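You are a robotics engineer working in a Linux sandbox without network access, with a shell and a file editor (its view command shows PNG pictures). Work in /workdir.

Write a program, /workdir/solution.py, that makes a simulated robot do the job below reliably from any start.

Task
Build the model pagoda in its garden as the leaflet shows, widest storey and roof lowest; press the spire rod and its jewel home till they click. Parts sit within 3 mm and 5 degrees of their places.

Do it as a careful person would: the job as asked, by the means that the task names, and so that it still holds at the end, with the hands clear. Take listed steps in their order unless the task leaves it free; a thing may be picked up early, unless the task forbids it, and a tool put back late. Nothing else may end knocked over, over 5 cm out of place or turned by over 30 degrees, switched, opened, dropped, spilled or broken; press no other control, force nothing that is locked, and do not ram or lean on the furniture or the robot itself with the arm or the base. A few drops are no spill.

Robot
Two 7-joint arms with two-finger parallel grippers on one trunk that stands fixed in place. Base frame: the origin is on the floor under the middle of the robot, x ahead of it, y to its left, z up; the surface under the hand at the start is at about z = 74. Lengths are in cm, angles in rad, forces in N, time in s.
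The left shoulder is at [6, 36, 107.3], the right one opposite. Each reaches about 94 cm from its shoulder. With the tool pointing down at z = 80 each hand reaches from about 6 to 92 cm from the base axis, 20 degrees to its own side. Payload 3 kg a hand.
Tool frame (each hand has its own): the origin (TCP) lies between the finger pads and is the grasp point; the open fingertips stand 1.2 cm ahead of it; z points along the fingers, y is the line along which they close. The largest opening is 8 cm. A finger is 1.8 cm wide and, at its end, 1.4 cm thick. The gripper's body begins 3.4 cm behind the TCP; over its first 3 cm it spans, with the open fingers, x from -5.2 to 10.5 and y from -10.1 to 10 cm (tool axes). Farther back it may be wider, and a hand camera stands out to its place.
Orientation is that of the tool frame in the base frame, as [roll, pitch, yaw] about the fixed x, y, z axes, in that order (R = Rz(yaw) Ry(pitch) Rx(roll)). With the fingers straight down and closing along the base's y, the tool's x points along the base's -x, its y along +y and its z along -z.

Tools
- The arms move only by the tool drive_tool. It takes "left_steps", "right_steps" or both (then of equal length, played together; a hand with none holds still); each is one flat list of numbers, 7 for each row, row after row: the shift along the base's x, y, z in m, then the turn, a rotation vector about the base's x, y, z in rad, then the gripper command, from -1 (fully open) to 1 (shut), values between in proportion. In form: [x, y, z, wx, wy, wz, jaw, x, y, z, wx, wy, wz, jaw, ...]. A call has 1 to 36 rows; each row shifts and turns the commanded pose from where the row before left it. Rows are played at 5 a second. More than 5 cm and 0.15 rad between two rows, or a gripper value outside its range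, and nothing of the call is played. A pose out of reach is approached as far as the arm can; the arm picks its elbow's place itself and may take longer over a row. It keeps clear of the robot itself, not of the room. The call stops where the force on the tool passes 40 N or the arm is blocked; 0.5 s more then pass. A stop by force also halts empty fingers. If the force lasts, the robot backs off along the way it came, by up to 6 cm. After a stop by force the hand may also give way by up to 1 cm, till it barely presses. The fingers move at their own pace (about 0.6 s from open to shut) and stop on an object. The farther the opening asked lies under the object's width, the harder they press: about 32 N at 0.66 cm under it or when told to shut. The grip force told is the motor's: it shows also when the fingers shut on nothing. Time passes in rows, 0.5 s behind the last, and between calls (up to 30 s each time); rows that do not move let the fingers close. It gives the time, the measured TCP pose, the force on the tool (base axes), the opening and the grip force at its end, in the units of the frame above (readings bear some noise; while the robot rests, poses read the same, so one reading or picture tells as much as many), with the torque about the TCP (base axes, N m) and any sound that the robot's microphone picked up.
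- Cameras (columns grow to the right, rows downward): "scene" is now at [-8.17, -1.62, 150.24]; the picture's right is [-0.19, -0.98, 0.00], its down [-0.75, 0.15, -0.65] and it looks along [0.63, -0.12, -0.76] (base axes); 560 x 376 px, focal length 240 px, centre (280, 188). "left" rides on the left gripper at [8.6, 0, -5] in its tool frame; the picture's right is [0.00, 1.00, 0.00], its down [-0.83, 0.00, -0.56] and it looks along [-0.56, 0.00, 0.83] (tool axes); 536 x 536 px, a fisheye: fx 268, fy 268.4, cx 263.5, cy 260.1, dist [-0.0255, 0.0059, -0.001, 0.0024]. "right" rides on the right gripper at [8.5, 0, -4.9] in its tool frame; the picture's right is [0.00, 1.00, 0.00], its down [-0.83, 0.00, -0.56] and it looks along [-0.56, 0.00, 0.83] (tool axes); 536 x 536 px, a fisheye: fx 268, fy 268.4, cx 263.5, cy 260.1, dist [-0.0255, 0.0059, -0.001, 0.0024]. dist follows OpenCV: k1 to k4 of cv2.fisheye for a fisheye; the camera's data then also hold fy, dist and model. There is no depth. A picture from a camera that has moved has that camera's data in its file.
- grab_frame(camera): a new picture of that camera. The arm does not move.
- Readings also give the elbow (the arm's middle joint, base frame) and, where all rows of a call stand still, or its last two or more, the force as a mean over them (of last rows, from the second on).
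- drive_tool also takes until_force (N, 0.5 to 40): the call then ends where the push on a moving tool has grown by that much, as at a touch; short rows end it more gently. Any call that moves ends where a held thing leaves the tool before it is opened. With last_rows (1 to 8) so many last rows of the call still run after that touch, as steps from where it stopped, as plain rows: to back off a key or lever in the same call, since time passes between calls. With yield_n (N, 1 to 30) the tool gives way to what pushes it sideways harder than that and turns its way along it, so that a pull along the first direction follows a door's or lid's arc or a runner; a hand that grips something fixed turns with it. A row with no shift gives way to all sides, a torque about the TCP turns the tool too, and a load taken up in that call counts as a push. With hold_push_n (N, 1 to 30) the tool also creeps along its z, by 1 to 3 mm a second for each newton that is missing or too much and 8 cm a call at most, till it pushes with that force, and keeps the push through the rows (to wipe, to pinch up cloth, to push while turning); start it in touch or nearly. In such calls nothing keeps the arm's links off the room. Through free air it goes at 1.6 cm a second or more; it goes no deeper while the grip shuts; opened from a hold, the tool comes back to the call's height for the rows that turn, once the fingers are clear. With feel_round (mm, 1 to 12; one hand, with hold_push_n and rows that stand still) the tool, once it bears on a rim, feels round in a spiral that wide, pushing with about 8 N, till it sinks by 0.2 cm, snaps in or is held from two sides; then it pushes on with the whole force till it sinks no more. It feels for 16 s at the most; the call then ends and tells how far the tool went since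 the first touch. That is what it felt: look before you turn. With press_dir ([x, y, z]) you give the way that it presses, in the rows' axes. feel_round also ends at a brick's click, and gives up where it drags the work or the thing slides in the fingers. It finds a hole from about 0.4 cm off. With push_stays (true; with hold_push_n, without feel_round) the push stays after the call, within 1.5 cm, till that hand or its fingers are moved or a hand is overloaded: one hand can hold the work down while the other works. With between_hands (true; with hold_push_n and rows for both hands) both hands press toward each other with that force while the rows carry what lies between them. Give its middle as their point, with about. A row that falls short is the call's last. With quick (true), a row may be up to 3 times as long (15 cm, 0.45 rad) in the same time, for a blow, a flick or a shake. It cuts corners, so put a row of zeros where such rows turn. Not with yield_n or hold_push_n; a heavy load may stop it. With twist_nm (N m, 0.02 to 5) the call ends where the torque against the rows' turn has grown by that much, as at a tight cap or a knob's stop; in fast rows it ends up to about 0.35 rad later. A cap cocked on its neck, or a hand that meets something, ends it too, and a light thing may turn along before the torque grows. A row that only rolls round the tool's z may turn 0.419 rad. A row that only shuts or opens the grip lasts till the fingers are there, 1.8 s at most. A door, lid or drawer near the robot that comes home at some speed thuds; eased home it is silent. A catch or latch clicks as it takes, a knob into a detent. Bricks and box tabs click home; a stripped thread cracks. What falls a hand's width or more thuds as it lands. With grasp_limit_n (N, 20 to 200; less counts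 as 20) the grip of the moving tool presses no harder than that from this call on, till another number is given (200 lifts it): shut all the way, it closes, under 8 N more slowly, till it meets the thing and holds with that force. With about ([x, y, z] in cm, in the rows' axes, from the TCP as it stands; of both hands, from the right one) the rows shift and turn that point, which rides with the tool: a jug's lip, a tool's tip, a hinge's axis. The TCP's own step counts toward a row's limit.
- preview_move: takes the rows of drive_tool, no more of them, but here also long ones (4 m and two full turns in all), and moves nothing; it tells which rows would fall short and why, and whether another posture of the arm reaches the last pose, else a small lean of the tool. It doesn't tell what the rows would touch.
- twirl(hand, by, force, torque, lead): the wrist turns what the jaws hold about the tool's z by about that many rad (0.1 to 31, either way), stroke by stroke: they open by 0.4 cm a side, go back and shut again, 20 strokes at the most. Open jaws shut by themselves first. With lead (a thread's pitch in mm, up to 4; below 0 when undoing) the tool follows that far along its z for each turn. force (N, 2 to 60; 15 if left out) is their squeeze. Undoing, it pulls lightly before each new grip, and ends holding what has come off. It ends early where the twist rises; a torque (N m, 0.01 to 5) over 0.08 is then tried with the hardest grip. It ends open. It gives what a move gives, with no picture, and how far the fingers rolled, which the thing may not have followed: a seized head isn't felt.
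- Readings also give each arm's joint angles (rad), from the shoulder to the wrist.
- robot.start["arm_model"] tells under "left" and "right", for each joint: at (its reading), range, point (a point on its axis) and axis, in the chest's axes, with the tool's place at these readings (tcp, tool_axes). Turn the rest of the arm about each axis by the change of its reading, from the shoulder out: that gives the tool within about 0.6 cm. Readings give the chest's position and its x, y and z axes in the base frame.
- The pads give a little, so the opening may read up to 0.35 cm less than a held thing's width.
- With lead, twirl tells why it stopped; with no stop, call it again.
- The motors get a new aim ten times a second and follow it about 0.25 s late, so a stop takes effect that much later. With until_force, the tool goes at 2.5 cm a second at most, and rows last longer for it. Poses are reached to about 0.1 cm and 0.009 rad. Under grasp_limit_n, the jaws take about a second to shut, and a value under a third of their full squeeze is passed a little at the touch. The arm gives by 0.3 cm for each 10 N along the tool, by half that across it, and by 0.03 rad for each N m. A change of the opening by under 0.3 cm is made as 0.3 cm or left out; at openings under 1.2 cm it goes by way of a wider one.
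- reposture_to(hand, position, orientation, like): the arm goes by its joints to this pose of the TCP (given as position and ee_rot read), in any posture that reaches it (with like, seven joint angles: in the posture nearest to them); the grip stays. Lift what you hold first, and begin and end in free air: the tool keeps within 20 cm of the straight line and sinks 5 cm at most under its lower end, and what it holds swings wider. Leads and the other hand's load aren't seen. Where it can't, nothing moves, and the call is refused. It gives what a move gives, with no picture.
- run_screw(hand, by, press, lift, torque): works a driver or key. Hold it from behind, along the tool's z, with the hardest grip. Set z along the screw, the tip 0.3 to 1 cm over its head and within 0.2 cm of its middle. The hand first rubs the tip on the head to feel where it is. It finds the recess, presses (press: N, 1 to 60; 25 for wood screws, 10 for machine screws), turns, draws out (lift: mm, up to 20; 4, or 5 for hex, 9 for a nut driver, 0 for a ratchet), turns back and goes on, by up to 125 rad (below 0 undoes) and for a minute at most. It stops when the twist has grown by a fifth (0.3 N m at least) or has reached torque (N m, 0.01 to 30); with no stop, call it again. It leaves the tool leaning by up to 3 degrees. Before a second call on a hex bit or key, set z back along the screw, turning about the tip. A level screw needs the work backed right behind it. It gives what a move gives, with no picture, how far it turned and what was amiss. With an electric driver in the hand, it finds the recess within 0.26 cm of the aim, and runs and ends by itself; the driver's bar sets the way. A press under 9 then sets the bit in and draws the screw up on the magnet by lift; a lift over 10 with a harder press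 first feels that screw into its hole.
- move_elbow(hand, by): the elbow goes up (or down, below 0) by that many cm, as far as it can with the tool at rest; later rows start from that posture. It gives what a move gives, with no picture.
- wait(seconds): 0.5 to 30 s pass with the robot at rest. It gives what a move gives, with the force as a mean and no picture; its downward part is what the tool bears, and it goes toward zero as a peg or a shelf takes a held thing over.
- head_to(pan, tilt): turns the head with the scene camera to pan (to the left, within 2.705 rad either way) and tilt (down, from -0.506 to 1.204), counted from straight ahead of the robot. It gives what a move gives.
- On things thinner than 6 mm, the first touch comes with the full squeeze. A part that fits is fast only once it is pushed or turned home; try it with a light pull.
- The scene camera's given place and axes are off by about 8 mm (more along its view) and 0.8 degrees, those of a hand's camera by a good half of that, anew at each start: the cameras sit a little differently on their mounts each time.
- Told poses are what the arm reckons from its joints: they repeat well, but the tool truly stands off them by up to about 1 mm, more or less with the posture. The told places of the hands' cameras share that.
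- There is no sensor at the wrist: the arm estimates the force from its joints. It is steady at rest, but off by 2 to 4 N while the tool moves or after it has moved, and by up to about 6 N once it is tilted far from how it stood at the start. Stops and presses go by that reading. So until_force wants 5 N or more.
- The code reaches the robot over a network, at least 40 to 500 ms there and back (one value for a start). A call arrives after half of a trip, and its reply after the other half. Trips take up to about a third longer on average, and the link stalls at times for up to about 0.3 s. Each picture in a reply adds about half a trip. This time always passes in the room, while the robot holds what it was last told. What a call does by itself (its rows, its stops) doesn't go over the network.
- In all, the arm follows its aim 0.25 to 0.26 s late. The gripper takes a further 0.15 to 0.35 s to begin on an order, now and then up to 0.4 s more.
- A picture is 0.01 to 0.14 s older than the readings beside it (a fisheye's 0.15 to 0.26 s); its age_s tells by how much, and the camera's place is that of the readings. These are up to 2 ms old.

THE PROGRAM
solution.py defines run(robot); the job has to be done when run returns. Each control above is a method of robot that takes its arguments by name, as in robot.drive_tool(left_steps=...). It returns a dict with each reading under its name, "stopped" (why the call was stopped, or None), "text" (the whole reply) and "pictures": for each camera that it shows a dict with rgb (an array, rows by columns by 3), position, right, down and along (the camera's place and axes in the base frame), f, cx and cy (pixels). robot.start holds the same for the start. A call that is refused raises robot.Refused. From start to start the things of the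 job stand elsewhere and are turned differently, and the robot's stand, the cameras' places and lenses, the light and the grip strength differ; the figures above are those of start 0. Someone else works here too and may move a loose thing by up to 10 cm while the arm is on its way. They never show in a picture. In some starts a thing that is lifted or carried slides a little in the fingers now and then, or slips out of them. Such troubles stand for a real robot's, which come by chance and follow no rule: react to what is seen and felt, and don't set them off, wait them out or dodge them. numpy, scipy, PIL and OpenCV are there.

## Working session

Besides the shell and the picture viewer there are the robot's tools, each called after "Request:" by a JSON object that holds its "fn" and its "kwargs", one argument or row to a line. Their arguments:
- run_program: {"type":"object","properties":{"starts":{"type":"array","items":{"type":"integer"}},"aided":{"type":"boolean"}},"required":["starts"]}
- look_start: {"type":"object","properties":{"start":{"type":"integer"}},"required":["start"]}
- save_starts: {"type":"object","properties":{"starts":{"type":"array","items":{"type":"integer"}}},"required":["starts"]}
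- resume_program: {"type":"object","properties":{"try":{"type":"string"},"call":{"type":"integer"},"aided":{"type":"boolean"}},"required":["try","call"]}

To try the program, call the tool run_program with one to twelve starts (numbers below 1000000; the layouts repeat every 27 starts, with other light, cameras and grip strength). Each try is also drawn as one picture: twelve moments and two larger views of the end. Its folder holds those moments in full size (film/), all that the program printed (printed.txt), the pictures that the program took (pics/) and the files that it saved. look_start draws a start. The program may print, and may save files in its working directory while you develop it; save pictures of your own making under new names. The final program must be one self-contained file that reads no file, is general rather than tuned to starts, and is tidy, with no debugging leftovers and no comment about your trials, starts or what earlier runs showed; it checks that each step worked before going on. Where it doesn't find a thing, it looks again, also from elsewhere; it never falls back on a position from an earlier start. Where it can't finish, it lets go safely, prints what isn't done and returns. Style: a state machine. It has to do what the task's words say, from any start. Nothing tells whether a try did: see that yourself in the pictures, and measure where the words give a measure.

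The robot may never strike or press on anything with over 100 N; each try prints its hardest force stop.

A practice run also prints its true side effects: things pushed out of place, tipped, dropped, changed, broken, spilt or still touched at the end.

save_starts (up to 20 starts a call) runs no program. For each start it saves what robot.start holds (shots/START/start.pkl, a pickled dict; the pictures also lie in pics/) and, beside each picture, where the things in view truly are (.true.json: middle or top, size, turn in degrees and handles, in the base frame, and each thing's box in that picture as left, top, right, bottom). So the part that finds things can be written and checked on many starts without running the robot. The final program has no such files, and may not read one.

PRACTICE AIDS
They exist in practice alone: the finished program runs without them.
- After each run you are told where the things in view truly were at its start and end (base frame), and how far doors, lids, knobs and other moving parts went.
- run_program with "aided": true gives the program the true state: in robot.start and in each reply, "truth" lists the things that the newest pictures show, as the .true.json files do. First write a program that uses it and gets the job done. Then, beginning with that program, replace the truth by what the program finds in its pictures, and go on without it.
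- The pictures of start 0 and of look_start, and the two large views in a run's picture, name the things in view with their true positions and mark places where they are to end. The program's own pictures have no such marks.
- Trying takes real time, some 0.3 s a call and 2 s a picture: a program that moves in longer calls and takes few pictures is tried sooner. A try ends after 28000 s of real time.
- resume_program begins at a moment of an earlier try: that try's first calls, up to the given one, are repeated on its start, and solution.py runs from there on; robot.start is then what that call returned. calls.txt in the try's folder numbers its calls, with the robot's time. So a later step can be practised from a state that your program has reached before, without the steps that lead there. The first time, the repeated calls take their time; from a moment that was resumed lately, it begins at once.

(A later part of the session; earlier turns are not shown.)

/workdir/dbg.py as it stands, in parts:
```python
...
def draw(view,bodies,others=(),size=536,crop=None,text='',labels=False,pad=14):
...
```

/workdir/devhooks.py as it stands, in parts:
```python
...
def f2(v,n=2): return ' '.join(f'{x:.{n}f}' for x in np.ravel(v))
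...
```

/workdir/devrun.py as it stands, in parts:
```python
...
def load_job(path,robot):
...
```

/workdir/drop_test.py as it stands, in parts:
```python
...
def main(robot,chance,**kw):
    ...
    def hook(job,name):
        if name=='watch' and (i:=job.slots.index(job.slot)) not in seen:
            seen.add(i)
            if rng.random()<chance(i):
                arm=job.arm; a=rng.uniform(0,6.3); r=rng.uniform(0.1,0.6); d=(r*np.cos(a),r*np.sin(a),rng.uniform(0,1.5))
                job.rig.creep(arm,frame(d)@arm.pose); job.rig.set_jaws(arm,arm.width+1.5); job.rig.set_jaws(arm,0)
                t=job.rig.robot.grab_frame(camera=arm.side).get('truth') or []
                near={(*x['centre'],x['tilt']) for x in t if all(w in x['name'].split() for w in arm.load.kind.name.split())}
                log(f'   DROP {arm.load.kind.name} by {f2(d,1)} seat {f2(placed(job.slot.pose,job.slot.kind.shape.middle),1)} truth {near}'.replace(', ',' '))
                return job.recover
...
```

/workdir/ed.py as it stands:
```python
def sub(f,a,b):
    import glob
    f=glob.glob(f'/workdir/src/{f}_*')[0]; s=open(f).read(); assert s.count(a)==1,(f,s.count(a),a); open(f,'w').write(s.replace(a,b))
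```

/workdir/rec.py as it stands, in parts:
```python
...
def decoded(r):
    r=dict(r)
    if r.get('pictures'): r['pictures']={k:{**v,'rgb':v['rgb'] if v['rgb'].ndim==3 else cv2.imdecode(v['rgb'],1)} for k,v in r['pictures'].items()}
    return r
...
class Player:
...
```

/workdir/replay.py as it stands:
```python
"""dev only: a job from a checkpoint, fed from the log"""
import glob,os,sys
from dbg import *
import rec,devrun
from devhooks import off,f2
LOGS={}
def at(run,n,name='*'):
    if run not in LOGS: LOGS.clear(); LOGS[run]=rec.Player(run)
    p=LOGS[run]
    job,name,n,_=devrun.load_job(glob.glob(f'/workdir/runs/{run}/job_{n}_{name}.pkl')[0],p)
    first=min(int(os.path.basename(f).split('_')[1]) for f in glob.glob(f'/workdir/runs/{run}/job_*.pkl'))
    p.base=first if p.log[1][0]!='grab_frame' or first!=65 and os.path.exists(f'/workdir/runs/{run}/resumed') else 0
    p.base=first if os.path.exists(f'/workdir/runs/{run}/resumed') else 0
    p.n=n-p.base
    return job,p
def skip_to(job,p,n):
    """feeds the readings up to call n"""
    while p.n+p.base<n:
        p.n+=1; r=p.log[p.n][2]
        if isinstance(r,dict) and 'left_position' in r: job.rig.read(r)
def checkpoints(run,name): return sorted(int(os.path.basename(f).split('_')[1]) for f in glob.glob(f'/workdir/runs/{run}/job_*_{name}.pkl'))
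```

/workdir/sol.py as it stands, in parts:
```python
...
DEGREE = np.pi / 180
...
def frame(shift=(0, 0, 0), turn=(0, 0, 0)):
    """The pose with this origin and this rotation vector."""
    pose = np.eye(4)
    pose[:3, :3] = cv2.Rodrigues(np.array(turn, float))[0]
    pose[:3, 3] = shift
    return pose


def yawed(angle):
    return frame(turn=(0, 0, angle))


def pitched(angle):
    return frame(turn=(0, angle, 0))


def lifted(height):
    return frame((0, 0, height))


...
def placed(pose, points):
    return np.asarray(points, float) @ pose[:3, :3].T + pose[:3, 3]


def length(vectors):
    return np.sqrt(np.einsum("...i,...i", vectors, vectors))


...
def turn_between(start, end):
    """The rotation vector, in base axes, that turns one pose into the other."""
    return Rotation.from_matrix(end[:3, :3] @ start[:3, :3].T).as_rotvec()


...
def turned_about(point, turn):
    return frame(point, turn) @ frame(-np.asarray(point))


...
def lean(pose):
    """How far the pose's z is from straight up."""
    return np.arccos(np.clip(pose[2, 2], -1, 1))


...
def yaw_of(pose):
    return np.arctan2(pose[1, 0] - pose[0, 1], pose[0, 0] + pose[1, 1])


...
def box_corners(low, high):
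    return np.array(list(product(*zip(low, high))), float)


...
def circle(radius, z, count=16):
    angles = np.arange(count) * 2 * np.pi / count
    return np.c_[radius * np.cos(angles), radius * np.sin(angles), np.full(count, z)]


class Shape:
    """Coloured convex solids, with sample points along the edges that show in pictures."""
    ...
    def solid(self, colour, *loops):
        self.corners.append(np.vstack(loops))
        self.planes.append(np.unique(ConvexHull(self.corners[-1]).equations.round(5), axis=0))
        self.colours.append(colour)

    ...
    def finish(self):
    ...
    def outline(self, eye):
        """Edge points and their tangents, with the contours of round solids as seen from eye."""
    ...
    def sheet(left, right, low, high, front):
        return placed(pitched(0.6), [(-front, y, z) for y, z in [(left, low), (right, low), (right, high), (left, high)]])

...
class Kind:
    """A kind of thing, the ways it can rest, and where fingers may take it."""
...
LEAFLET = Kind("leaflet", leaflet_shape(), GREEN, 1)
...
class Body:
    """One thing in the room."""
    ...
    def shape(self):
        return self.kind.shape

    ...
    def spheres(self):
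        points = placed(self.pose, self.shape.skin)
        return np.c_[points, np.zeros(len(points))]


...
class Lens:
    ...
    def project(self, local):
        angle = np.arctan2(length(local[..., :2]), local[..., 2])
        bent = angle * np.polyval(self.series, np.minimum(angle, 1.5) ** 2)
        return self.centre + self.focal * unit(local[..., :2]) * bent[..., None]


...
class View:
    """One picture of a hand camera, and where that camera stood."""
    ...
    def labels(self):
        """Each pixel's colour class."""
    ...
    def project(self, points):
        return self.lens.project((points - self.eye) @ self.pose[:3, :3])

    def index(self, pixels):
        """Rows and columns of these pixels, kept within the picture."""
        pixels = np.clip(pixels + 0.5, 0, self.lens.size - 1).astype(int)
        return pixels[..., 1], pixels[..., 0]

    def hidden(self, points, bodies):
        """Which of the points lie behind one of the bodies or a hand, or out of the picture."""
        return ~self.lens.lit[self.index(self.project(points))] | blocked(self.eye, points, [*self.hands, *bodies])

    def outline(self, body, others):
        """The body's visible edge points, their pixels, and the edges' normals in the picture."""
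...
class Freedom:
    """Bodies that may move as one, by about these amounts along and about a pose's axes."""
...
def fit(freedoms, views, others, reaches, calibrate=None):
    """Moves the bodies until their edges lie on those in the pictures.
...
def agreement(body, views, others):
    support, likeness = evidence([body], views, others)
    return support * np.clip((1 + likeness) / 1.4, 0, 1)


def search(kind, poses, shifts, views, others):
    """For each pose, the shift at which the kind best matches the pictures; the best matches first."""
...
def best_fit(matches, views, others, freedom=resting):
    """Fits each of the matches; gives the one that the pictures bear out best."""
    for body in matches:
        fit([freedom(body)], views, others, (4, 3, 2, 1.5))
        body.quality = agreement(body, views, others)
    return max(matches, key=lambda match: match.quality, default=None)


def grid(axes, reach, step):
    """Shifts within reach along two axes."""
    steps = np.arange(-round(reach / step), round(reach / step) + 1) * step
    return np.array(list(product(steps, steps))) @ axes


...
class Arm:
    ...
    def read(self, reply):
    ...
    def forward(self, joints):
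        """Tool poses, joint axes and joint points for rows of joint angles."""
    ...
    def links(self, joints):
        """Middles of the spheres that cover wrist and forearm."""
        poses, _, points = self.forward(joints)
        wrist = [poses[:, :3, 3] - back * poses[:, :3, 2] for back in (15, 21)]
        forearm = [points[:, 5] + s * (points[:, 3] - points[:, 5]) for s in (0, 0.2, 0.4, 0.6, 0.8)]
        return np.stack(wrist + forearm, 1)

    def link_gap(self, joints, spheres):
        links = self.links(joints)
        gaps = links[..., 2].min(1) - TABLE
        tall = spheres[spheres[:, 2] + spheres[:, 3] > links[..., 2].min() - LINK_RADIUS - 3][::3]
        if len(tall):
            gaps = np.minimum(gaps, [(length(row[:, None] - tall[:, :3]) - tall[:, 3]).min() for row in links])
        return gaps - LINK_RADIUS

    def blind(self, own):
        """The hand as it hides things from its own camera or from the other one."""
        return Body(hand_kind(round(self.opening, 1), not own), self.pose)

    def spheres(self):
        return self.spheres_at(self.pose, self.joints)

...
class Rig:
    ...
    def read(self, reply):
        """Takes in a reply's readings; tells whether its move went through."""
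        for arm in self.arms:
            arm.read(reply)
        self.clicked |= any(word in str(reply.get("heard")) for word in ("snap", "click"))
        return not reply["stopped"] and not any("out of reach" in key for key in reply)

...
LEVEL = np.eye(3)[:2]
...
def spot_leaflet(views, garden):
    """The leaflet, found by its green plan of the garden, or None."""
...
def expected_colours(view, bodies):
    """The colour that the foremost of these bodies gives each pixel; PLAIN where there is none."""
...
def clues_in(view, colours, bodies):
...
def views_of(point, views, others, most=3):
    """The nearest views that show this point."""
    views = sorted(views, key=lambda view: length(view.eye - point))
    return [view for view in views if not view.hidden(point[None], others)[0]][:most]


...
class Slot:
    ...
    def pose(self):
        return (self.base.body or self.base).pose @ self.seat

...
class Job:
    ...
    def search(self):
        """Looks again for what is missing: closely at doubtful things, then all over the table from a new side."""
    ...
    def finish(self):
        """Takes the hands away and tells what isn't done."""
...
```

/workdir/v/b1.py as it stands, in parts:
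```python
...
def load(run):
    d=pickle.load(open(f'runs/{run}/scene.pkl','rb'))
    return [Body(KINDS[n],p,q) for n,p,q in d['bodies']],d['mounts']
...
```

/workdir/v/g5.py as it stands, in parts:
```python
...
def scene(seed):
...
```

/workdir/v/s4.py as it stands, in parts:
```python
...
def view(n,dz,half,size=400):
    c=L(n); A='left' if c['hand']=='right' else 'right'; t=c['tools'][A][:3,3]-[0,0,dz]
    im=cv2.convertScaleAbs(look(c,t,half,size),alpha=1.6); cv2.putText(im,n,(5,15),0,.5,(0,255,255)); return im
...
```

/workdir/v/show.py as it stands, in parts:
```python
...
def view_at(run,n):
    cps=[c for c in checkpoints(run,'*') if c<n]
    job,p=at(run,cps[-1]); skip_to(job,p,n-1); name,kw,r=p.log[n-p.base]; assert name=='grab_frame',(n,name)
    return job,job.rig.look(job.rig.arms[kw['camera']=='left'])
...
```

View /workdir/runs/044_start9/film.png

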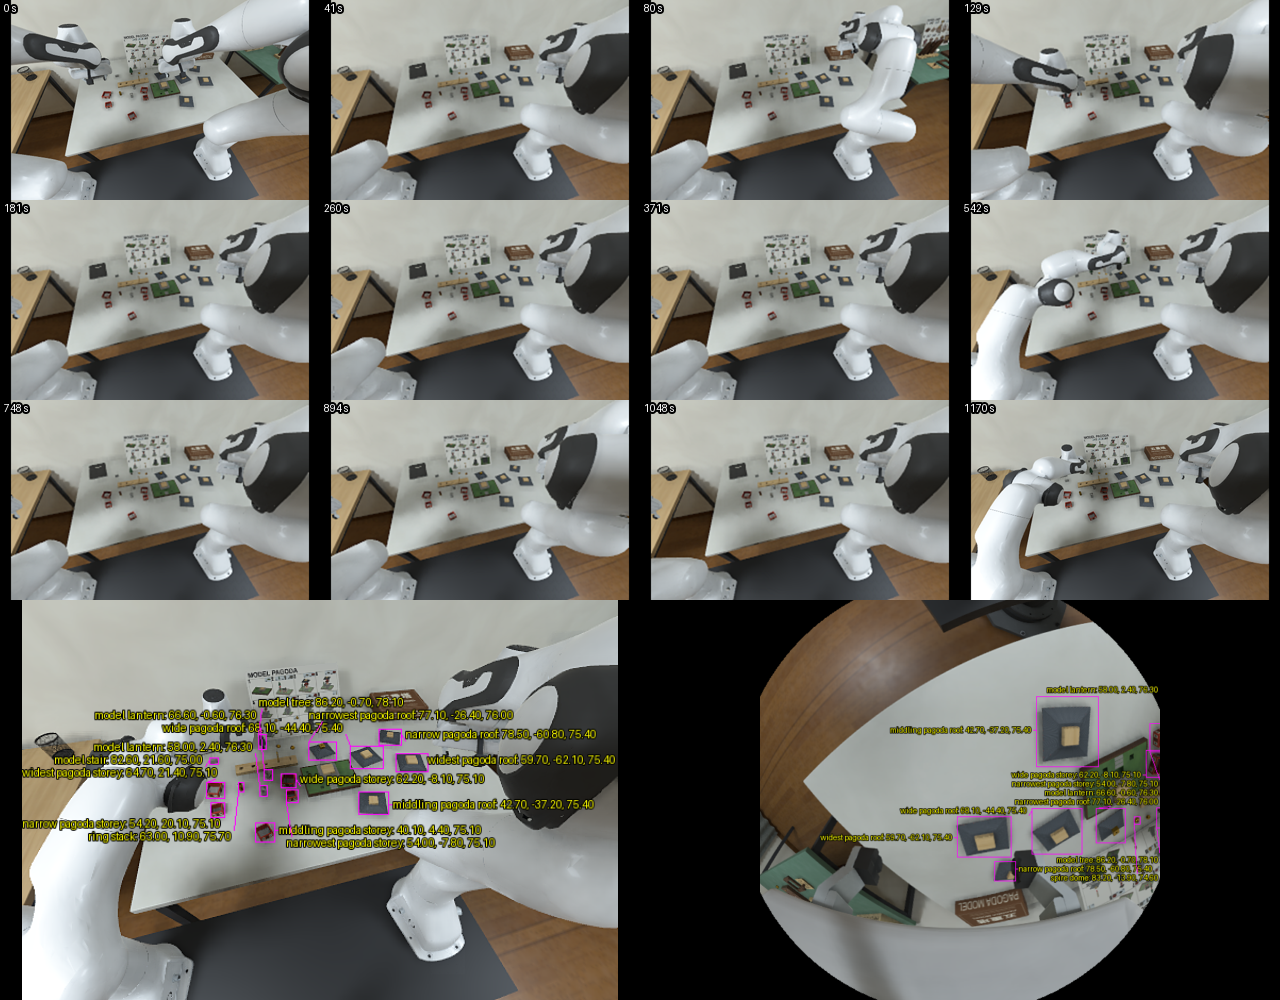

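```bash
cd /workdir && export PYTHONPATH=$PYTHONPATH:.; cat > v/k2.py <<'E'
from v.show import *
run='044_start9'; T=np.array([86.2,-0.7,78.1])
job,p=at(run,59,'search')
for b in job.scene.bodies:
    if b.kind is LEAFLET: print('leaflet',f2(b.pose[:3,3]),yaw_of(b.pose)/DEGREE,lean(b.pose)/DEGREE,b.quality,f2(placed(b.pose,b.shape.corners).reshape(-1,3).min(0)))
ims=[]
for n in range(60,340):
    if p.log[n][0]!='grab_frame': continue
    job,v=view_at(run,n)
    if v.hidden(T[None],[])[0] or length(v.eye-T)>36: continue
    cl=[c for c in clues_in(v,[GREEN],job.scene.bodies) if length(c.centre-v.project(T))<40]
    e=expected_colours(v,[*job.scene.bodies,*v.hands])
    print(n,f2(v.eye,0),f2(length(v.eye-T),0),'label',v.labels[v.index(v.project(T+(0,0,1)))],'exp',e[v.index(v.project(T+(0,0,1)))],[(round(c.area,1),round(c.distance)) for c in cl])
    sh=Shape(); sh.solid(0,box_corners([-7]*3,[7]*3))
    if len(ims)<8: ims.append(draw(v,job.scene.bodies,(),300,[Body(Kind('',sh.finish(),0,1),frame(T))],f'{n}',pad=0))
print(GREEN,UNSEEN,PLAIN,STONE,SLATE)
sheet(ims,'v/a.png',4)
E
python3 v/k2.py; ls runs | grep -E "start(9|36|63)$"
```

```text
leaflet 86.79 -20.35 74.12 6.950880895399439 1.6522919513846566 0.34998569658720013 84.80 -40.99 74.43
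83 66 -25 96 36 label 4 exp 8 [(np.float64(2.2), 41), (np.float64(0.1), 36)]
117 67 -4 94 25 label 4 exp 8 []
144 67 18 94 31 label 4 exp 8 []
181 61 -9 100 34 label 4 exp 8 []
200 67 -5 94 25 label 4 exp 8 []
229 75 7 95 22 label 4 exp 8 []
272 61 -10 100 35 label 4 exp 8 []
302 68 1 94 25 label 4 exp 8 []
4 8 0 6 5
018_start9
022_start36
033_start9
034_start9
036_start63
037_start9
038_start9
039_start9
044_start9
```

View /workdir/v/a.png

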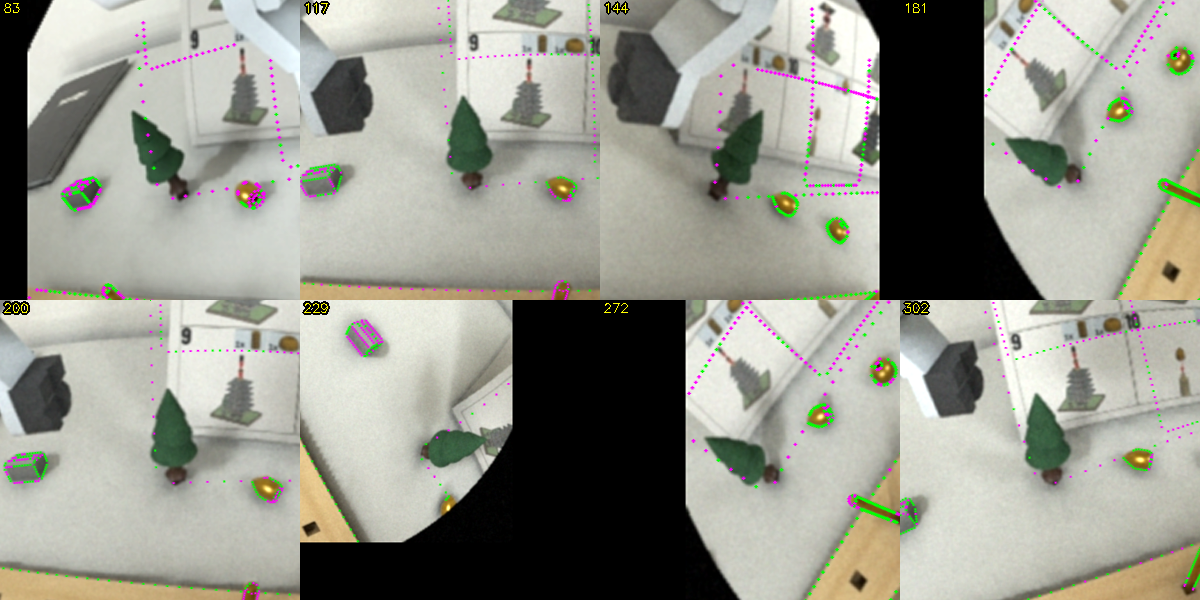

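```bash
cd /workdir && export PYTHONPATH=$PYTHONPATH:.; cat > v/k3.py <<'E'
import glob,os,devrun
from sol import *
from devhooks import f2
out=[]
for d in sorted(glob.glob('runs/03[6-9]_*')+glob.glob('runs/04[1-4]_*')):
    if os.path.exists(d+'/resumed'): continue
    fs=sorted(glob.glob(d+'/job_*_choose.pkl'),key=lambda f:int(f.split('job_')[1].split('_')[0]))
    if not fs: continue
    job=devrun.load_job(fs[0],None)[0]; g=job.scene.garden
    L=[b for b in job.scene.bodies if b.kind is LEAFLET]
    s=int(d.split('start')[1])
    out.append((s%27,s,d[5:8],(f2((L[0].pose-g.pose)[:3,3],1),round(yaw_of(L[0].pose)/DEGREE),round(lean(L[0].pose)/DEGREE),round(L[0].quality,2)) if L else None))
for o in sorted(out): print(*o)
E
python3 v/k3.py; grep -n -A16 "def leaflet_shape" src/2_shapes.py; cat v/g1.py
```

```text
0 54 036 ('30.3 -4.7 -0.3', 0, 1, np.float64(0.61))
1 1 042 ('30.1 -5.5 -0.0', 4, 1, np.float64(0.61))
1 55 036 ('30.5 -5.6 -0.2', 4, 3, np.float64(0.68))
2 2 044 ('29.7 5.1 -0.1', -7, 3, np.float64(0.62))
2 56 036 ('29.8 5.2 -0.2', -6, 2, np.float64(0.59))
3 3 044 ('30.1 -8.3 -0.4', 5, 3, np.float64(0.68))
3 57 036 ('29.7 -8.0 0.0', 5, 3, np.float64(0.71))
4 4 042 ('28.1 4.1 0.1', 4, 0, np.float64(0.37))
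4 58 036 ('27.4 4.2 -0.5', -7, 6, np.float64(0.32))
5 5 042 ('28.7 -12.8 -0.2', 2, 4, np.float64(0.67))
5 59 036 ('28.9 -12.9 -0.2', 1, 3, np.float64(0.67))
6 6 044 ('29.3 -3.8 0.1', -5, 1, np.float64(0.48))
6 60 036 ('29.8 -3.8 -0.1', -6, 1, np.float64(0.54))
7 7 042 ('27.4 2.5 0.3', 0, 1, np.float64(0.39))
7 61 036 ('28.5 1.2 -0.3', -1, 3, np.float64(0.56))
8 8 037 ('29.9 -3.5 -0.2', -6, 2, np.float64(0.61))
8 8 038 ('29.0 -3.7 0.0', -2, 2, np.float64(0.41))
8 8 039 ('29.9 -3.7 -0.5', -4, 5, np.float64(0.63))
8 8 044 ('29.9 -3.5 -0.2', -6, 2, np.float64(0.61))
8 62 036 ('29.7 -3.5 -0.1', -6, 2, np.float64(0.65))
9 9 037 ('27.4 4.8 0.3', 7, 1, np.float64(0.32))
9 9 038 ('26.4 4.3 0.0', 9, 3, np.float64(0.33))
9 9 039 ('27.5 5.3 0.1', 5, 2, np.float64(0.35))
9 9 044 ('27.0 4.6 0.1', 7, 2, np.float64(0.35))
9 63 036 ('30.6 4.9 -0.4', -1, 4, np.float64(0.61))
10 10 042 ('31.1 6.8 -0.2', -5, 5, np.float64(0.65))
10 64 036 ('30.9 10.1 -0.4', -9, 3, np.float64(0.35))
11 11 044 ('29.9 -3.6 -0.1', -2, 1, np.float64(0.63))
11 65 036 ('29.5 -3.6 -0.3', -1, 3, np.float64(0.59))
12 12 044 ('27.5 9.3 0.5', -4, 1, np.float64(0.39))
13 13 042 ('27.2 -2.8 0.1', -9, 2, np.float64(0.41))
14 14 044 ('28.7 -9.3 0.0', 0, 2, np.float64(0.45))
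14 68 041 ('30.5 -9.7 -0.5', 3, 5, np.float64(0.68))
15 69 041 ('28.8 -0.0 -0.3', -3, 2, np.float64(0.5))
16 70 041 ('30.4 -4.5 -0.1', -3, 4, np.float64(0.61))
17 71 041 ('30.3 -1.4 -0.3', -4, 4, np.float64(0.66))
18 72 041 ('30.1 -6.8 -0.3', -4, 3, np.float64(0.62))
19 73 041 ('29.5 -0.8 -0.3', 7, 4, np.float64(0.67))
20 74 041 ('30.2 -8.7 -0.2', -3, 2, np.float64(0.51))
21 75 041 ('29.9 -3.3 -0.3', -1, 5, np.float64(0.6))
22 76 041 ('28.7 -5.1 -0.5', -6, 4, np.float64(0.64))
23 77 041 ('28.5 2.9 -0.1', -14, 1, np.float64(0.37))
24 78 041 ('28.0 8.2 -0.3', -9, 4, np.float64(0.33))
25 79 041 ('28.8 -0.6 -0.2', 2, 3, np.float64(0.51))
149:def leaflet_shape():
150-    shape = Shape(1.2)
151-
152-    def sheet(left, right, low, high, front):
153-        return placed(pitched(0.6), [(-front, y, z) for y, z in [(left, low), (right, low), (right, high), (left, high)]])
154-
155-    for colour, bounds, front in [(PLAIN, (20.85, -20.85, 1.0, 30.5), 0), (GREEN, (-10.55, -19.45, 2.3, 9.0), 0.01),
156-                                  (SLATE, (-12.75, -17.35, 4.4, 8.9), 0.02)]:
157-        shape.solid(colour, sheet(*bounds, front), sheet(*bounds, -0.8))
158-        shape.loop(sheet(*bounds, front))
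159-        shape.spacing = 0.5
160-    for bounds in (10.05, 0, 1.8, 28.7), (20.15, -10.05, 10.5, 19.6):
161-        shape.loop(sheet(*bounds, 0))
162-    return shape.finish()
163-
164-
165-def rack_shape():
import sys,time
if sys.argv[1]=='old': sys.path.insert(0,'/workdir/old')
import sol,rec
from sol import *
for run in sys.argv[2:]:
    p=rec.Player(run); rig=Rig(p); views=[]
    mark=lambda w: min(int(l[1:l.index(']')]) for l in open(f'runs/{run}/trace.txt') if l.startswith('[') and w in l)
    c,s,end=mark(' calibrate'),mark(' survey'),mark(' choose')
    grabs={}
    for i,(n,k,r) in enumerate(p.log[:end+1]):
        if n=='grab_frame':
            arm=rig.arms[k['camera']=='left']; grabs[i]=(arm,rec.decoded(r)['pictures'][arm.side],[e.blind(e is arm) for e in rig.arms])
        elif isinstance(r,dict) and 'left_position' in r: rig.read(r)
    mk=lambda g: View(g[1],g[0],g[2])
    t=time.time()
    garden=spot_garden(mk(grabs[c])); scene=Scene(garden)
    for arm in rig.arms[::-1]:
        vs=[mk(g) for i,g in grabs.items() if c<i<=s and g[0] is arm]
        calibrate(arm,garden,[(v,x) for v in vs if (x:=spot_garden(v))]); views+=vs
    views+=[mk(g) for i,g in grabs.items() if i>s]
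    scene.bodies+=filter(None,[spot_leaflet(views,garden)]); scene.discover(views)
    print(sys.argv[1],run,len(grabs),len(scene.bodies),[k.name for k in scene.missing()],round(time.time()-t))
```

```bash
cd /workdir && export PYTHONPATH=$PYTHONPATH:.; nproc; cat > v/sv.py <<'E'
"""survey views of a run, with its calibration"""
import glob,rec,devrun,sol
from sol import *
from devhooks import f2
from dbg import draw,sheet
def survey(run):
    p=rec.Player(run)
    fs=sorted(glob.glob(f'runs/{run}/job_*_choose.pkl'),key=lambda f:int(f.split('job_')[1].split('_')[0]))
    job,_,end,_=devrun.load_job(fs[0],p); rig=job.rig; views=[]
    c=min(int(l[1:l.index(']')]) for l in open(f'runs/{run}/trace.txt') if l.startswith('[') and ' calibrate' in l)
    for i,(n,k,r) in enumerate(p.log[:end+1]):
        if n=='grab_frame':
            arm=rig.arms[k['camera']=='left']
            if i>c: views.append(View(rec.decoded(r)['pictures'][arm.side],arm,[e.blind(e is arm) for e in rig.arms]))
        elif isinstance(r,dict) and 'left_position' in r: rig.read(r)
    return job,views
E
cat > v/k4.py <<'E'
from v.sv import *
ims=[]
for run in '044_start9','036_start63':
    job,views=survey(run); L=[b for b in job.scene.bodies if b.kind is LEAFLET][0]
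    plan=placed(L.pose@pitched(0.6),(0,-15,5))
    for v in views_of(plan,views,[],4): print(f2(v.eye,0),length(v.eye-plan).round()); ims.append(draw(v,[L],(),380,[L],run,pad=5))
sheet(ims,'v/a.png',4)
E
python3 v/k4.py
```

```text
2
64 -38 100 35.0
56 -30 95 39.0
54 -33 97 42.0
60 -6 87 43.0
65 -38 98 34.0
55 -33 95 42.0
54 -30 98 43.0
65 -64 98 45.0
```

View /workdir/v/a.png

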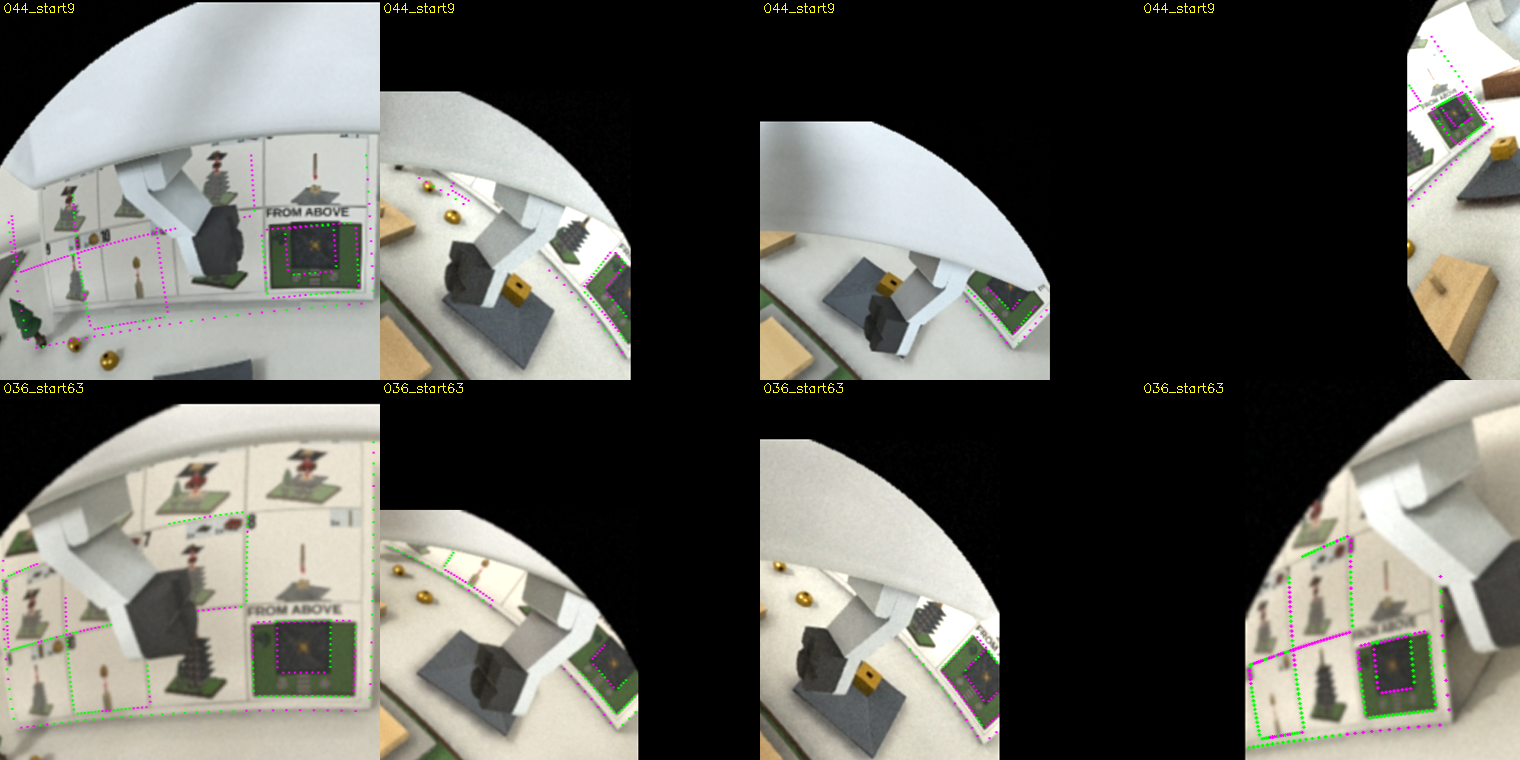

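```bash
cd /workdir && export PYTHONPATH=$PYTHONPATH:.; cat > v/k5.py <<'E'
from v.sv import *
import sys,time
plan=placed(pitched(0.6),(0,-15,5))
for run in sys.argv[1:]:
    job,views=survey(run); L=[b for b in job.scene.bodies if b.kind is LEAFLET][0]; g=job.scene.garden
    others=[b for b in job.scene.bodies if b is not L]
    n=[len(v.outline(L,[])[0]) for v in views]
    near=[views[i] for i in np.argsort(n)[::-1][:8]]
    fit([Freedom([L],L.pose,(1,1,1,0.005,0.1,0.1))],near,others,(4,3,2,2,2))
    print(run,sorted(n)[::-1][:9],f2((L.pose-g.pose)[:3,3],1),f2(turn_between(np.eye(4),yawed(-yaw_of(L.pose))@L.pose),3),round(yaw_of(L.pose)/DEGREE,1),round(agreement(L,near,others),2))
E
python3 v/k5.py 036_start54 036_start55 036_start57 036_start59 036_start62 036_start63 041_start68 041_start71 041_start73 041_start76
```

```text
036_start54 [304, 229, 223, 214, 200, 162, 132, 129, 120] 30.4 -4.9 -0.5 -0.005 -0.065 -0.000 0.5 0.72
036_start55 [269, 242, 237, 194, 193, 131, 130, 118, 116] 30.5 -5.6 -0.2 -0.001 -0.061 0.000 4.5 0.7
036_start57 [266, 227, 209, 167, 114, 112, 106, 74, 66] 29.9 -8.2 -0.2 0.001 -0.078 -0.000 5.8 0.71
036_start59 [311, 305, 261, 250, 237, 167, 162, 133, 124] 29.0 -12.8 -0.3 0.003 -0.073 -0.000 2.1 0.65
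036_start62 [316, 258, 236, 229, 198, 197, 193, 180, 151] 30.0 -3.7 -0.3 -0.001 -0.064 -0.000 -5.3 0.7
036_start63 [312, 295, 277, 264, 235, 203, 151, 138, 110] 30.6 4.8 -0.5 0.000 -0.073 -0.000 -1.1 0.64
041_start68 [329, 268, 249, 241, 241, 201, 148, 131, 130] 30.5 -9.7 -0.6 -0.002 -0.081 0.000 2.5 0.71
041_start71 [336, 253, 252, 215, 212, 184, 179, 171, 127] 30.2 -1.4 -0.2 -0.007 -0.070 0.000 -3.7 0.67
041_start73 [328, 282, 234, 209, 200, 194, 186, 135, 129] 29.4 -0.7 -0.2 -0.004 -0.068 -0.000 7.9 0.7
041_start76 [329, 266, 248, 244, 217, 202, 175, 175, 146] 28.7 -5.0 -0.5 -0.007 -0.070 0.000 -6.5 0.68
```

```bash
cd /workdir && export PYTHONPATH=$PYTHONPATH:.; sed -n 112,135p src/2_shapes.py; cat > /tmp/e3.py <<'E'
from ed import sub
sub(2,'''        return placed(pitched(0.6), [(-front''','''        return placed(LEAFLET_FACE, [(-front''')
sub(2,'''def leaflet_shape():''','''LEAFLET_FACE = lifted(-0.35) @ pitched(0.53)


def leaflet_shape():''')
sub(5,'''    plan = placed(pitched(0.6), (0, -15, 5))
''','''    def standing(body):
        return Freedom([body], body.pose, (1, 1, 0.2, 0.005, 0.02, 0.1))

    plan = placed(LEAFLET_FACE, (0, -15, 5))
''')
sub(5,'''    matches = sorted(matches, key=lambda match: -match.quality)[:3]
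    for leaflet in matches:
        near = views_of(placed(leaflet.pose, plan), views, [], 4)
        fit([Freedom([leaflet], leaflet.pose, (1, 1, 0.2, 0.005, 0.05, 0.1))], near, [], (5, 4, 3, 2))
        leaflet.quality = agreement(leaflet, near, [])
    return max((match for match in matches if match.quality > 0.3), key=lambda match: match.quality, default=None)
''','''    fits = []
    for match in sorted(matches, key=lambda match: -match.quality)[:3]:
        near = sorted(views, key=lambda view: -len(view.outline(match, [])[0]))[:6]
        poses = [turned_about(placed(match.pose, plan), (0, 0, yaw * DEGREE)) @ match.pose for yaw in range(-16, 17, 2)]
        fits.append(best_fit(search(LEAFLET, poses, grid(LEVEL, 1.8, 0.15), near, [])[:3], near, [], standing))
    return max((leaflet for leaflet in fits if leaflet.quality > 0.3), key=lambda leaflet: leaflet.quality, default=None)
''')
E
python3 /tmp/e3.py; ./build.sh; cat > v/k6.py <<'E'
from v.sv import *
import sys,time
for run in sys.argv[1:]:
    job,views=survey(run); g=job.scene.garden; t=time.process_time()
    L=spot_leaflet(views,g)
    print(run,int(run.split('start')[1])%27,L and (f2((L.pose-g.pose)[:3,3],1),round(yaw_of(L.pose)/DEGREE,1),round(lean(L.pose)/DEGREE,1),round(L.quality,2)),round(time.process_time()-t),flush=True)
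E
(python3 v/k6.py 044_start9 038_start9 036_start63 042_start4 036_start58 042_start7 036_start61 036_start64 042_start10 044_start12 042_start13 > /tmp/a.txt &
python3 v/k6.py 044_start14 041_start68 041_start77 041_start78 044_start6 041_start69 041_start74 041_start79 038_start8 036_start54 044_start2 > /tmp/b.txt; wait); cat /tmp/a.txt /tmp/b.txt
```

```text
            spans = [np.linspace(a + 0.02, b - 0.02, int((b - a) / step) + 2) for a, b in zip(self.low, self.high)]
            spans[axis] = [-30.0 * side]
            origins = np.array(list(product(*spans)))
            direction = np.eye(3)[axis] * side
            depth = self.cast(origins, np.tile(direction, (len(origins), 1)))[0]
            points.append(origins[depth < 99] + depth[depth < 99, None] * direction)
        points = np.vstack(points)
        return points[np.unique((points / step).round(), axis=0, return_index=True)[1]]


LAWN = 1.58
STAIR_SEAT = (-2.816, 0.0, 0.6)
LANTERN_SEATS = [(-5.2, 4.5, LAWN - 0.89), (-5.2, -4.5, LAWN - 0.89)]
TREE_SEAT = (4.5, 8.4, LAWN - 0.87)
PAGODA_SEAT = (2.6, 0.0, 2.59)
STOREY_HEIGHT, PLUG_LENGTH, ROOF_DECK, CAP_TOP = 2.2, 0.71, 1.8, 4.06
ROD_LENGTH, ROD_DEPTH, DOME_HEIGHT, JEWEL_DEPTH = 6.8, 1.17, 1.21, 0.97


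def garden_shape():
    shape = Shape(0.7)
    x, deck = PAGODA_SEAT[0], PAGODA_SEAT[2]
    shape.block(BROWN, square(7.91, 0.28, 10.915), square(7.91, LAWN + 0.02, 10.915))
    shape.solid(GREEN, square(7.45, 1.0, 10.445), square(7.45, LAWN + 0.025, 10.445))
044_start9 9 ('30.6 4.8 0.0', np.float64(-1.3), np.float64(0.5), np.float64(0.66)) 6
038_start9 9 ('30.6 4.8 0.0', np.float64(-1.5), np.float64(0.6), np.float64(0.66)) 4
036_start63 9 ('30.5 4.7 -0.2', np.float64(-0.8), np.float64(0.3), np.float64(0.65)) 4
042_start4 4 ('28.9 4.5 0.1', np.float64(-2.0), np.float64(0.4), np.float64(0.61)) 4
036_start58 4 ('28.8 4.9 0.1', np.float64(-2.1), np.float64(2.4), np.float64(0.57)) 3
042_start7 7 ('28.6 0.8 -0.2', np.float64(1.3), np.float64(0.2), np.float64(0.68)) 5
036_start61 7 ('28.6 1.2 0.3', np.float64(0.6), np.float64(1.4), np.float64(0.66)) 6
036_start64 10 ('30.7 7.2 0.2', np.float64(-4.9), np.float64(0.8), np.float64(0.66)) 6
042_start10 10 ('31.0 6.7 -0.1', np.float64(-4.4), np.float64(0.4), np.float64(0.68)) 5
044_start12 12 ('29.0 8.6 0.1', np.float64(-5.5), np.float64(0.7), np.float64(0.6)) 4
042_start13 13 ('27.6 -4.8 -0.2', np.float64(-6.1), np.float64(0.5), np.float64(0.69)) 3
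044_start14 14 ('30.4 -9.4 -0.2', np.float64(2.7), np.float64(0.3), np.float64(0.7)) 5
041_start68 14 ('30.4 -9.7 -0.2', np.float64(2.5), np.float64(0.5), np.float64(0.69)) 3
041_start77 23 ('27.9 2.8 0.2', np.float64(-6.5), np.float64(0.6), np.float64(0.67)) 5
041_start78 24 ('29.6 8.1 -0.1', np.float64(-4.5), np.float64(0.6), np.float64(0.66)) 7
044_start6 6 ('29.7 -4.0 0.1', np.float64(-8.0), np.float64(0.5), np.float64(0.69)) 5
041_start69 15 ('28.6 -0.3 -0.0', np.float64(-2.0), np.float64(0.6), np.float64(0.66)) 4
041_start74 20 ('29.9 -8.7 -0.0', np.float64(-6.2), np.float64(0.3), np.float64(0.68)) 6
041_start79 25 ('29.1 -1.0 0.1', np.float64(4.5), np.float64(0.5), np.float64(0.71)) 4
038_start8 8 ('30.0 -3.5 0.1', np.float64(-5.9), np.float64(1.0), np.float64(0.65)) 6
036_start54 0 ('30.4 -4.8 -0.2', np.float64(0.4), np.float64(0.3), np.float64(0.7)) 3
044_start2 2 ('30.0 5.0 0.1', np.float64(-6.3), np.float64(0.6), np.float64(0.65)) 3
```

```bash
cd /workdir && export PYTHONPATH=$PYTHONPATH:.; python3 - <<'E'
import rec,numpy as np
p=rec.Player('044_start6')
for i in range(684,737):
    n,k,r=p.log[i]
    if n=='grab_frame':
        t={x['name']:x['centre'] for x in r.get('truth') or [] if 'narrow' in x['name'] and 'roof' in x['name']}
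        print(i,k['camera'],t)
    elif n!='preview_move' and isinstance(r,dict):
        s='left' if 'left_steps' in k else 'right'
        print(i,n,s,r[s+'_position'],np.round(r[s+'_ee_rot'],2),r[s+'_elbow'],r.get('heard') or '',np.round(r[s+'_joint angles'],1))
E
```

```text
684 drive_tool right [62.55, -24.91, 103.49] [-3.14 -0.13 -0.01] [16.1, -34.59, 138.29]  [-0.2  0.1  0.4  2.1 -0.1  0.8 -2.9]
685 drive_tool right [62.94, -24.93, 104.7] [-3.14 -0.13 -0.01] [16.01, -34.61, 138.4]  [-0.2  0.1  0.4  2.1 -0.1  0.9 -2.9]
686 drive_tool right [62.93, -24.93, 104.7] [-3.14 -0.13 -0.01] [15.9, -34.58, 138.41] thud, thud [-0.2  0.1  0.4  2.1 -0.1  0.9 -2.9]
687 drive_tool right [62.93, -24.93, 104.7] [-3.14 -0.13 -0.01] [15.99, -34.61, 138.41]  [-0.2  0.1  0.4  2.1 -0.1  0.9 -2.9]
688 right {'narrow pagoda roof': [62.5, -25.0, 89.4], 'narrowest pagoda roof': [62.5, -25.0, 93.3]}
689 drive_tool right [62.93, -24.93, 104.7] [-3.14 -0.13 -0.01] [15.99, -34.61, 138.41]  [-0.2  0.1  0.4  2.1 -0.1  0.9 -2.9]
690 drive_tool right [62.94, -24.88, 109.23] [-3.14 -0.13 -0.01] [14.5, -34.41, 138.79]  [-0.2  0.   0.4  2.  -0.   1.  -2.9]
692 drive_tool right [60.51, -24.85, 107.29] [ 3.14  0.   -3.14] [14.79, -34.38, 138.7]  [-0.1  0.   0.3  2.  -0.   1.1  0.2]
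693 right {'narrow pagoda roof': [62.5, -25.0, 89.4], 'narrowest pagoda roof': [62.5, -25.0, 93.3]}
695 drive_tool right [61.18, -26.45, 107.36] [ 3.14  0.   -2.24] [15.31, -34.7, 138.6]  [-0.1  0.   0.3  2.  -0.   1.1 -0.7]
696 right {'narrow pagoda roof': [62.5, -25.0, 89.4], 'narrowest pagoda roof': [62.5, -25.0, 93.3]}
698 drive_tool right [61.17, -23.23, 107.35] [ 3.14 -0.    2.24] [15.81, -34.2, 138.4]  [-0.   0.1  0.3  2.  -0.   1.1  1.1]
699 right {'narrow pagoda roof': [62.5, -25.0, 89.4], 'narrowest pagoda roof': [62.5, -25.0, 93.3]}
701 drive_tool right [53.85, -24.87, 96.07] [ 3.14 -0.    3.14] [13.7, -34.09, 139.0]  [-0.  -0.   0.3  2.4  0.   0.8  0.2]
702 right {'narrow pagoda roof': [62.5, -25.0, 89.4], 'narrowest pagoda roof': [62.5, -25.0, 93.3]}
704 drive_tool right [55.33, -24.86, 89.71] [ 3.14  0.   -3.14] [19.2, -34.99, 137.19]  [-0.2  0.2  0.4  2.4 -0.1  0.6  0.3]
705 right {'narrow pagoda roof': [62.5, -25.0, 89.4], 'narrowest pagoda roof': [62.5, -25.0, 93.3]}
707 drive_tool right [75.35, -24.86, 89.71] [-3.14 -0.    3.14] [32.19, -35.39, 126.8]  [-0.1  0.7  0.3  1.6 -0.2  0.9  0.3]
708 right {'narrow pagoda roof': [62.5, -25.0, 89.4], 'narrowest pagoda roof': [62.5, -25.0, 93.3]}
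710 drive_tool right [79.69, -39.56, 80.36] [-3.14  0.52  3.09] [34.69, -39.59, 122.39]  [-0.1  0.8  0.1  1.8 -0.4  0.   0.3]
711 right {'narrow pagoda roof': [62.5, -25.0, 89.4], 'narrowest pagoda roof': [62.5, -26.6, 94.2]}
712 drive_tool right [79.8, -39.64, 80.36] [-3.14  0.52  3.08] [34.79, -39.49, 122.28]  [-0.1  0.8  0.1  1.7 -0.4  0.   0.3]
713 drive_tool right [79.84, -39.88, 75.92] [3.14 0.53 3.07] [36.3, -39.2, 119.09]  [-0.1  0.9  0.   1.7 -0.4 -0.   0.3]
714 drive_tool right [79.88, -39.88, 75.96] [-3.14  0.53  3.07] [36.3, -39.0, 119.09]  [-0.1  0.9  0.   1.7 -0.4 -0.   0.3]
715 drive_tool right [79.84, -39.74, 80.44] [3.14 0.53 3.07] [34.82, -39.31, 122.3]  [-0.1  0.8  0.   1.7 -0.4  0.   0.3]
717 drive_tool right [79.83, -40.15, 76.83] [ 3.14 -0.9   0.73] [32.68, -53.51, 114.1]  [-0.8  1.2  0.8  1.6  0.6  0.1  1.3]
718 drive_tool right [79.75, -40.17, 75.54] [ 3.14 -0.9   0.73] [32.92, -53.6, 113.1]  [-0.8  1.2  0.8  1.6  0.6  0.1  1.2]
719 drive_tool right [79.75, -40.17, 75.54] [ 3.14 -0.9   0.73] [32.92, -53.6, 113.1]  [-0.8  1.2  0.8  1.6  0.6  0.1  1.2]
720 drive_tool right [79.75, -40.09, 79.98] [ 3.14 -0.9   0.73] [32.13, -53.3, 116.69]  [-0.8  1.1  0.8  1.7  0.7  0.2  1.3]
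721 right {'narrow pagoda roof': [63.1, -13.8, 78.8], 'narrowest pagoda roof': [60.9, -36.8, 78.8]}
723 drive_tool right [80.31, -39.45, 85.43] [ 3.13  0.04 -2.7 ] [34.61, -44.71, 120.39]  [-0.4  0.9  0.5  1.3 -0.5  1.  -0.3]
724 drive_tool right [80.45, -39.41, 79.97] [-3.14 -0.02 -2.48] [36.21, -44.28, 116.4]  [-0.4  1.1  0.5  1.2 -0.6  1.  -0.4]
725 right {'narrow pagoda roof': [63.1, -13.8, 78.8], 'narrowest pagoda roof': [60.9, -36.8, 78.8]}
726 drive_tool right [80.35, -39.42, 79.89] [-3.14 -0.02 -2.36] [36.2, -44.5, 116.42]  [-0.4  1.1  0.5  1.2 -0.6  1.  -0.6]
727 drive_tool right [80.31, -39.39, 75.41] [-3.14 -0.02 -2.36] [37.01, -44.18, 113.68]  [-0.4  1.1  0.5  1.2 -0.6  0.9 -0.6]
728 drive_tool right [80.31, -39.39, 75.41] [-3.14 -0.02 -2.37] [37.01, -44.18, 113.68]  [-0.4  1.1  0.5  1.2 -0.6  0.9 -0.5]
729 drive_tool right [80.24, -39.4, 79.93] [-3.14 -0.02 -2.37] [36.2, -44.39, 116.59]  [-0.4  1.1  0.5  1.3 -0.6  1.  -0.5]
731 drive_tool right [62.51, -24.83, 103.51] [3.14 0.13 3.13] [16.3, -35.7, 138.3]  [-0.6  0.1  0.8  2.1 -0.1  0.8  0.3]
733 drive_tool left [66.98, -8.65, 105.01] [-3.14  0.98  1.32] [29.39, 27.02, 128.19]  [ 0.3  0.6  0.2  1.4  1.   1.1 -1.8]
734 right {'narrow pagoda roof': [63.1, -13.8, 78.8], 'narrowest pagoda roof': [60.9, -36.8, 78.8]}
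735 left {'narrow pagoda roof': [63.1, -13.8, 78.8], 'narrowest pagoda roof': [60.9, -36.8, 78.8]}
736 drive_tool right [62.65, -24.94, 102.77] [ 3.14 -0.03  3.13] [19.19, -37.09, 137.21]  [-0.5  0.2  0.8  2.  -0.1  1.   0.3]
```

```bash
cd /workdir && export PYTHONPATH=$PYTHONPATH:.; cat > v/k7.py <<'E'
from replay import *
job,p=at('044_start6',708,'approach'); arm=job.rig.arms[0]
print('axes',arm.axes.round(2)); print('points',arm.points.round(1)); print(arm.limits.round(2))
q0=arm.joints.copy(); skip_to(job,p,710); q1=arm.joints
top=np.array([62.5,-24.95,101.1])
rows=np.reshape(p.log[710][1]['right_steps'],(-1,7)); print((rows[:,:3]*100).cumsum(0).round(1)[::2])
for q in q1,np.array(p.log[713][2]['right_joint angles']):
    T,ax,pt=arm.forward(q[None]); ax,pt=ax[0],pt[0]
    print('tcp',T[0,:3,3].round(1),'p5',pt[4].round(1),'p6',pt[5].round(1),'p7',pt[6].round(1),'a6',ax[5].round(2),'a5',ax[4].round(2))
    d=top-pt[5]; print('top in link5: along',(d@ax[4]).round(1),'side',(d@ax[5]).round(1),'third',(d@np.cross(ax[4],ax[5])).round(1), 'gap',arm.link_gap(q[None],job.scene.spheres()))
E
python3 v/k7.py; python3 -c "
from PIL import Image
im=Image.open('runs/044_start9/film/'+sorted(__import__('os').listdir('runs/044_start9/film'))[0]); print(im.size)"; ls runs/044_start9/film | head -20
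```

```text
axes [[ 0.    0.    1.  ]
 [-0.01  1.    0.  ]
 [-0.38 -0.01  0.93]
 [-0.09  1.   -0.03]
 [ 0.79  0.05 -0.61]
 [-0.07  1.   -0.  ]
 [ 0.   -0.   -1.  ]]
points [[  6.  -36.  107.3]
 [  6.  -36.  107.3]
 [ -6.  -36.2 136.6]
 [  1.6 -35.4 139.7]
 [ 36.9 -32.7 122.7]
 [ 36.9 -32.7 122.7]
 [ 45.7 -32.1 112. ]]
[[-2.86 -1.73 -2.86  0.1  -2.86 -0.58 -3.65]
 [ 2.86  1.73  2.86  3.04  2.86  3.12  2.08]]
[[ -0.    0.    1. ]
 [ -0.    0.    3.8]
 [  0.4  -1.5   3.8]
 [  2.1  -7.4   3.8]
 [  3.8 -13.3   3.8]
 [  4.3 -14.8   3.8]
 [  4.3 -14.8  -0.2]
 [  4.3 -14.8  -5.4]
 [  4.3 -14.8  -9.4]
 [  4.3 -14.8  -9.4]]
tcp [ 79.7 -39.5  80.3] p5 [ 62.  -41.2  94.1] p6 [ 62.  -41.2  94.1] p7 [ 74.7 -39.2  89. ] a6 [-0.21  0.97 -0.15] a5 [ 0.53 -0.02 -0.85]
top in link5: along -5.9 side 14.6 third 8.1 gap [4.72]
tcp [ 79.9 -40.   76. ] p5 [ 62.1 -41.5  89.6] p6 [ 62.1 -41.5  89.6] p7 [ 74.8 -39.6  84.6] a6 [-0.21  0.97 -0.16] a5 [ 0.49 -0.04 -0.87]
top in link5: along -10.5 side 14.1 third 9.9 gap [3.8]
(640, 400)
00_0s.png
01_41s.png
02_80s.png
03_129s.png
04_181s.png
05_260s.png
06_371s.png
07_542s.png
08_748s.png
09_894s.png
10_1048s.png
11_1170s.png
```

```bash
cd /workdir && export PYTHONPATH=$PYTHONPATH:.; cat > v/k8.py <<'E'
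from replay import *
import pickle
def pin(pic,pts):
    d=pts-np.array(pic['position']); z=d@pic['along']
    return np.c_[pic['cx']+pic['f']*(d@pic['right'])/z,pic['cy']+pic['f']*(d@pic['down'])/z],pic['f']/z
ims=[]
for s in 0,9:
    st=pickle.load(open(f'shots/{s}/start.pkl','rb')); pic=st['pictures']['scene']
    im=cv2.resize(np.ascontiguousarray(pic['rgb'][:200,:,::-1]),None,fx=2.6,fy=2.6,interpolation=cv2.INTER_CUBIC)
    for side in 'left','right':
        arm=Arm(side,st); T,ax,pt=arm.forward(arm.joints[None]); ax,pt=ax[0],pt[0]
        for pts,c in (arm.links(arm.joints[None])[0],(0,200,0)),(np.array([pt[5]+7*ax[5],pt[5]+6*ax[5]-8*ax[4],pt[5]+4*ax[5]-16*ax[4]]),(0,0,255)):
            px,sc=pin(pic,pts)
            for q,k in zip(px,sc): cv2.circle(im,tuple((q*2.6+1).astype(int)),int(k*6.5*2.6),c,1)
    ims.append(im)
cv2.imwrite('v/a.png',np.vstack(ims))
E
python3 v/k8.py
```

```text
(no output)
```

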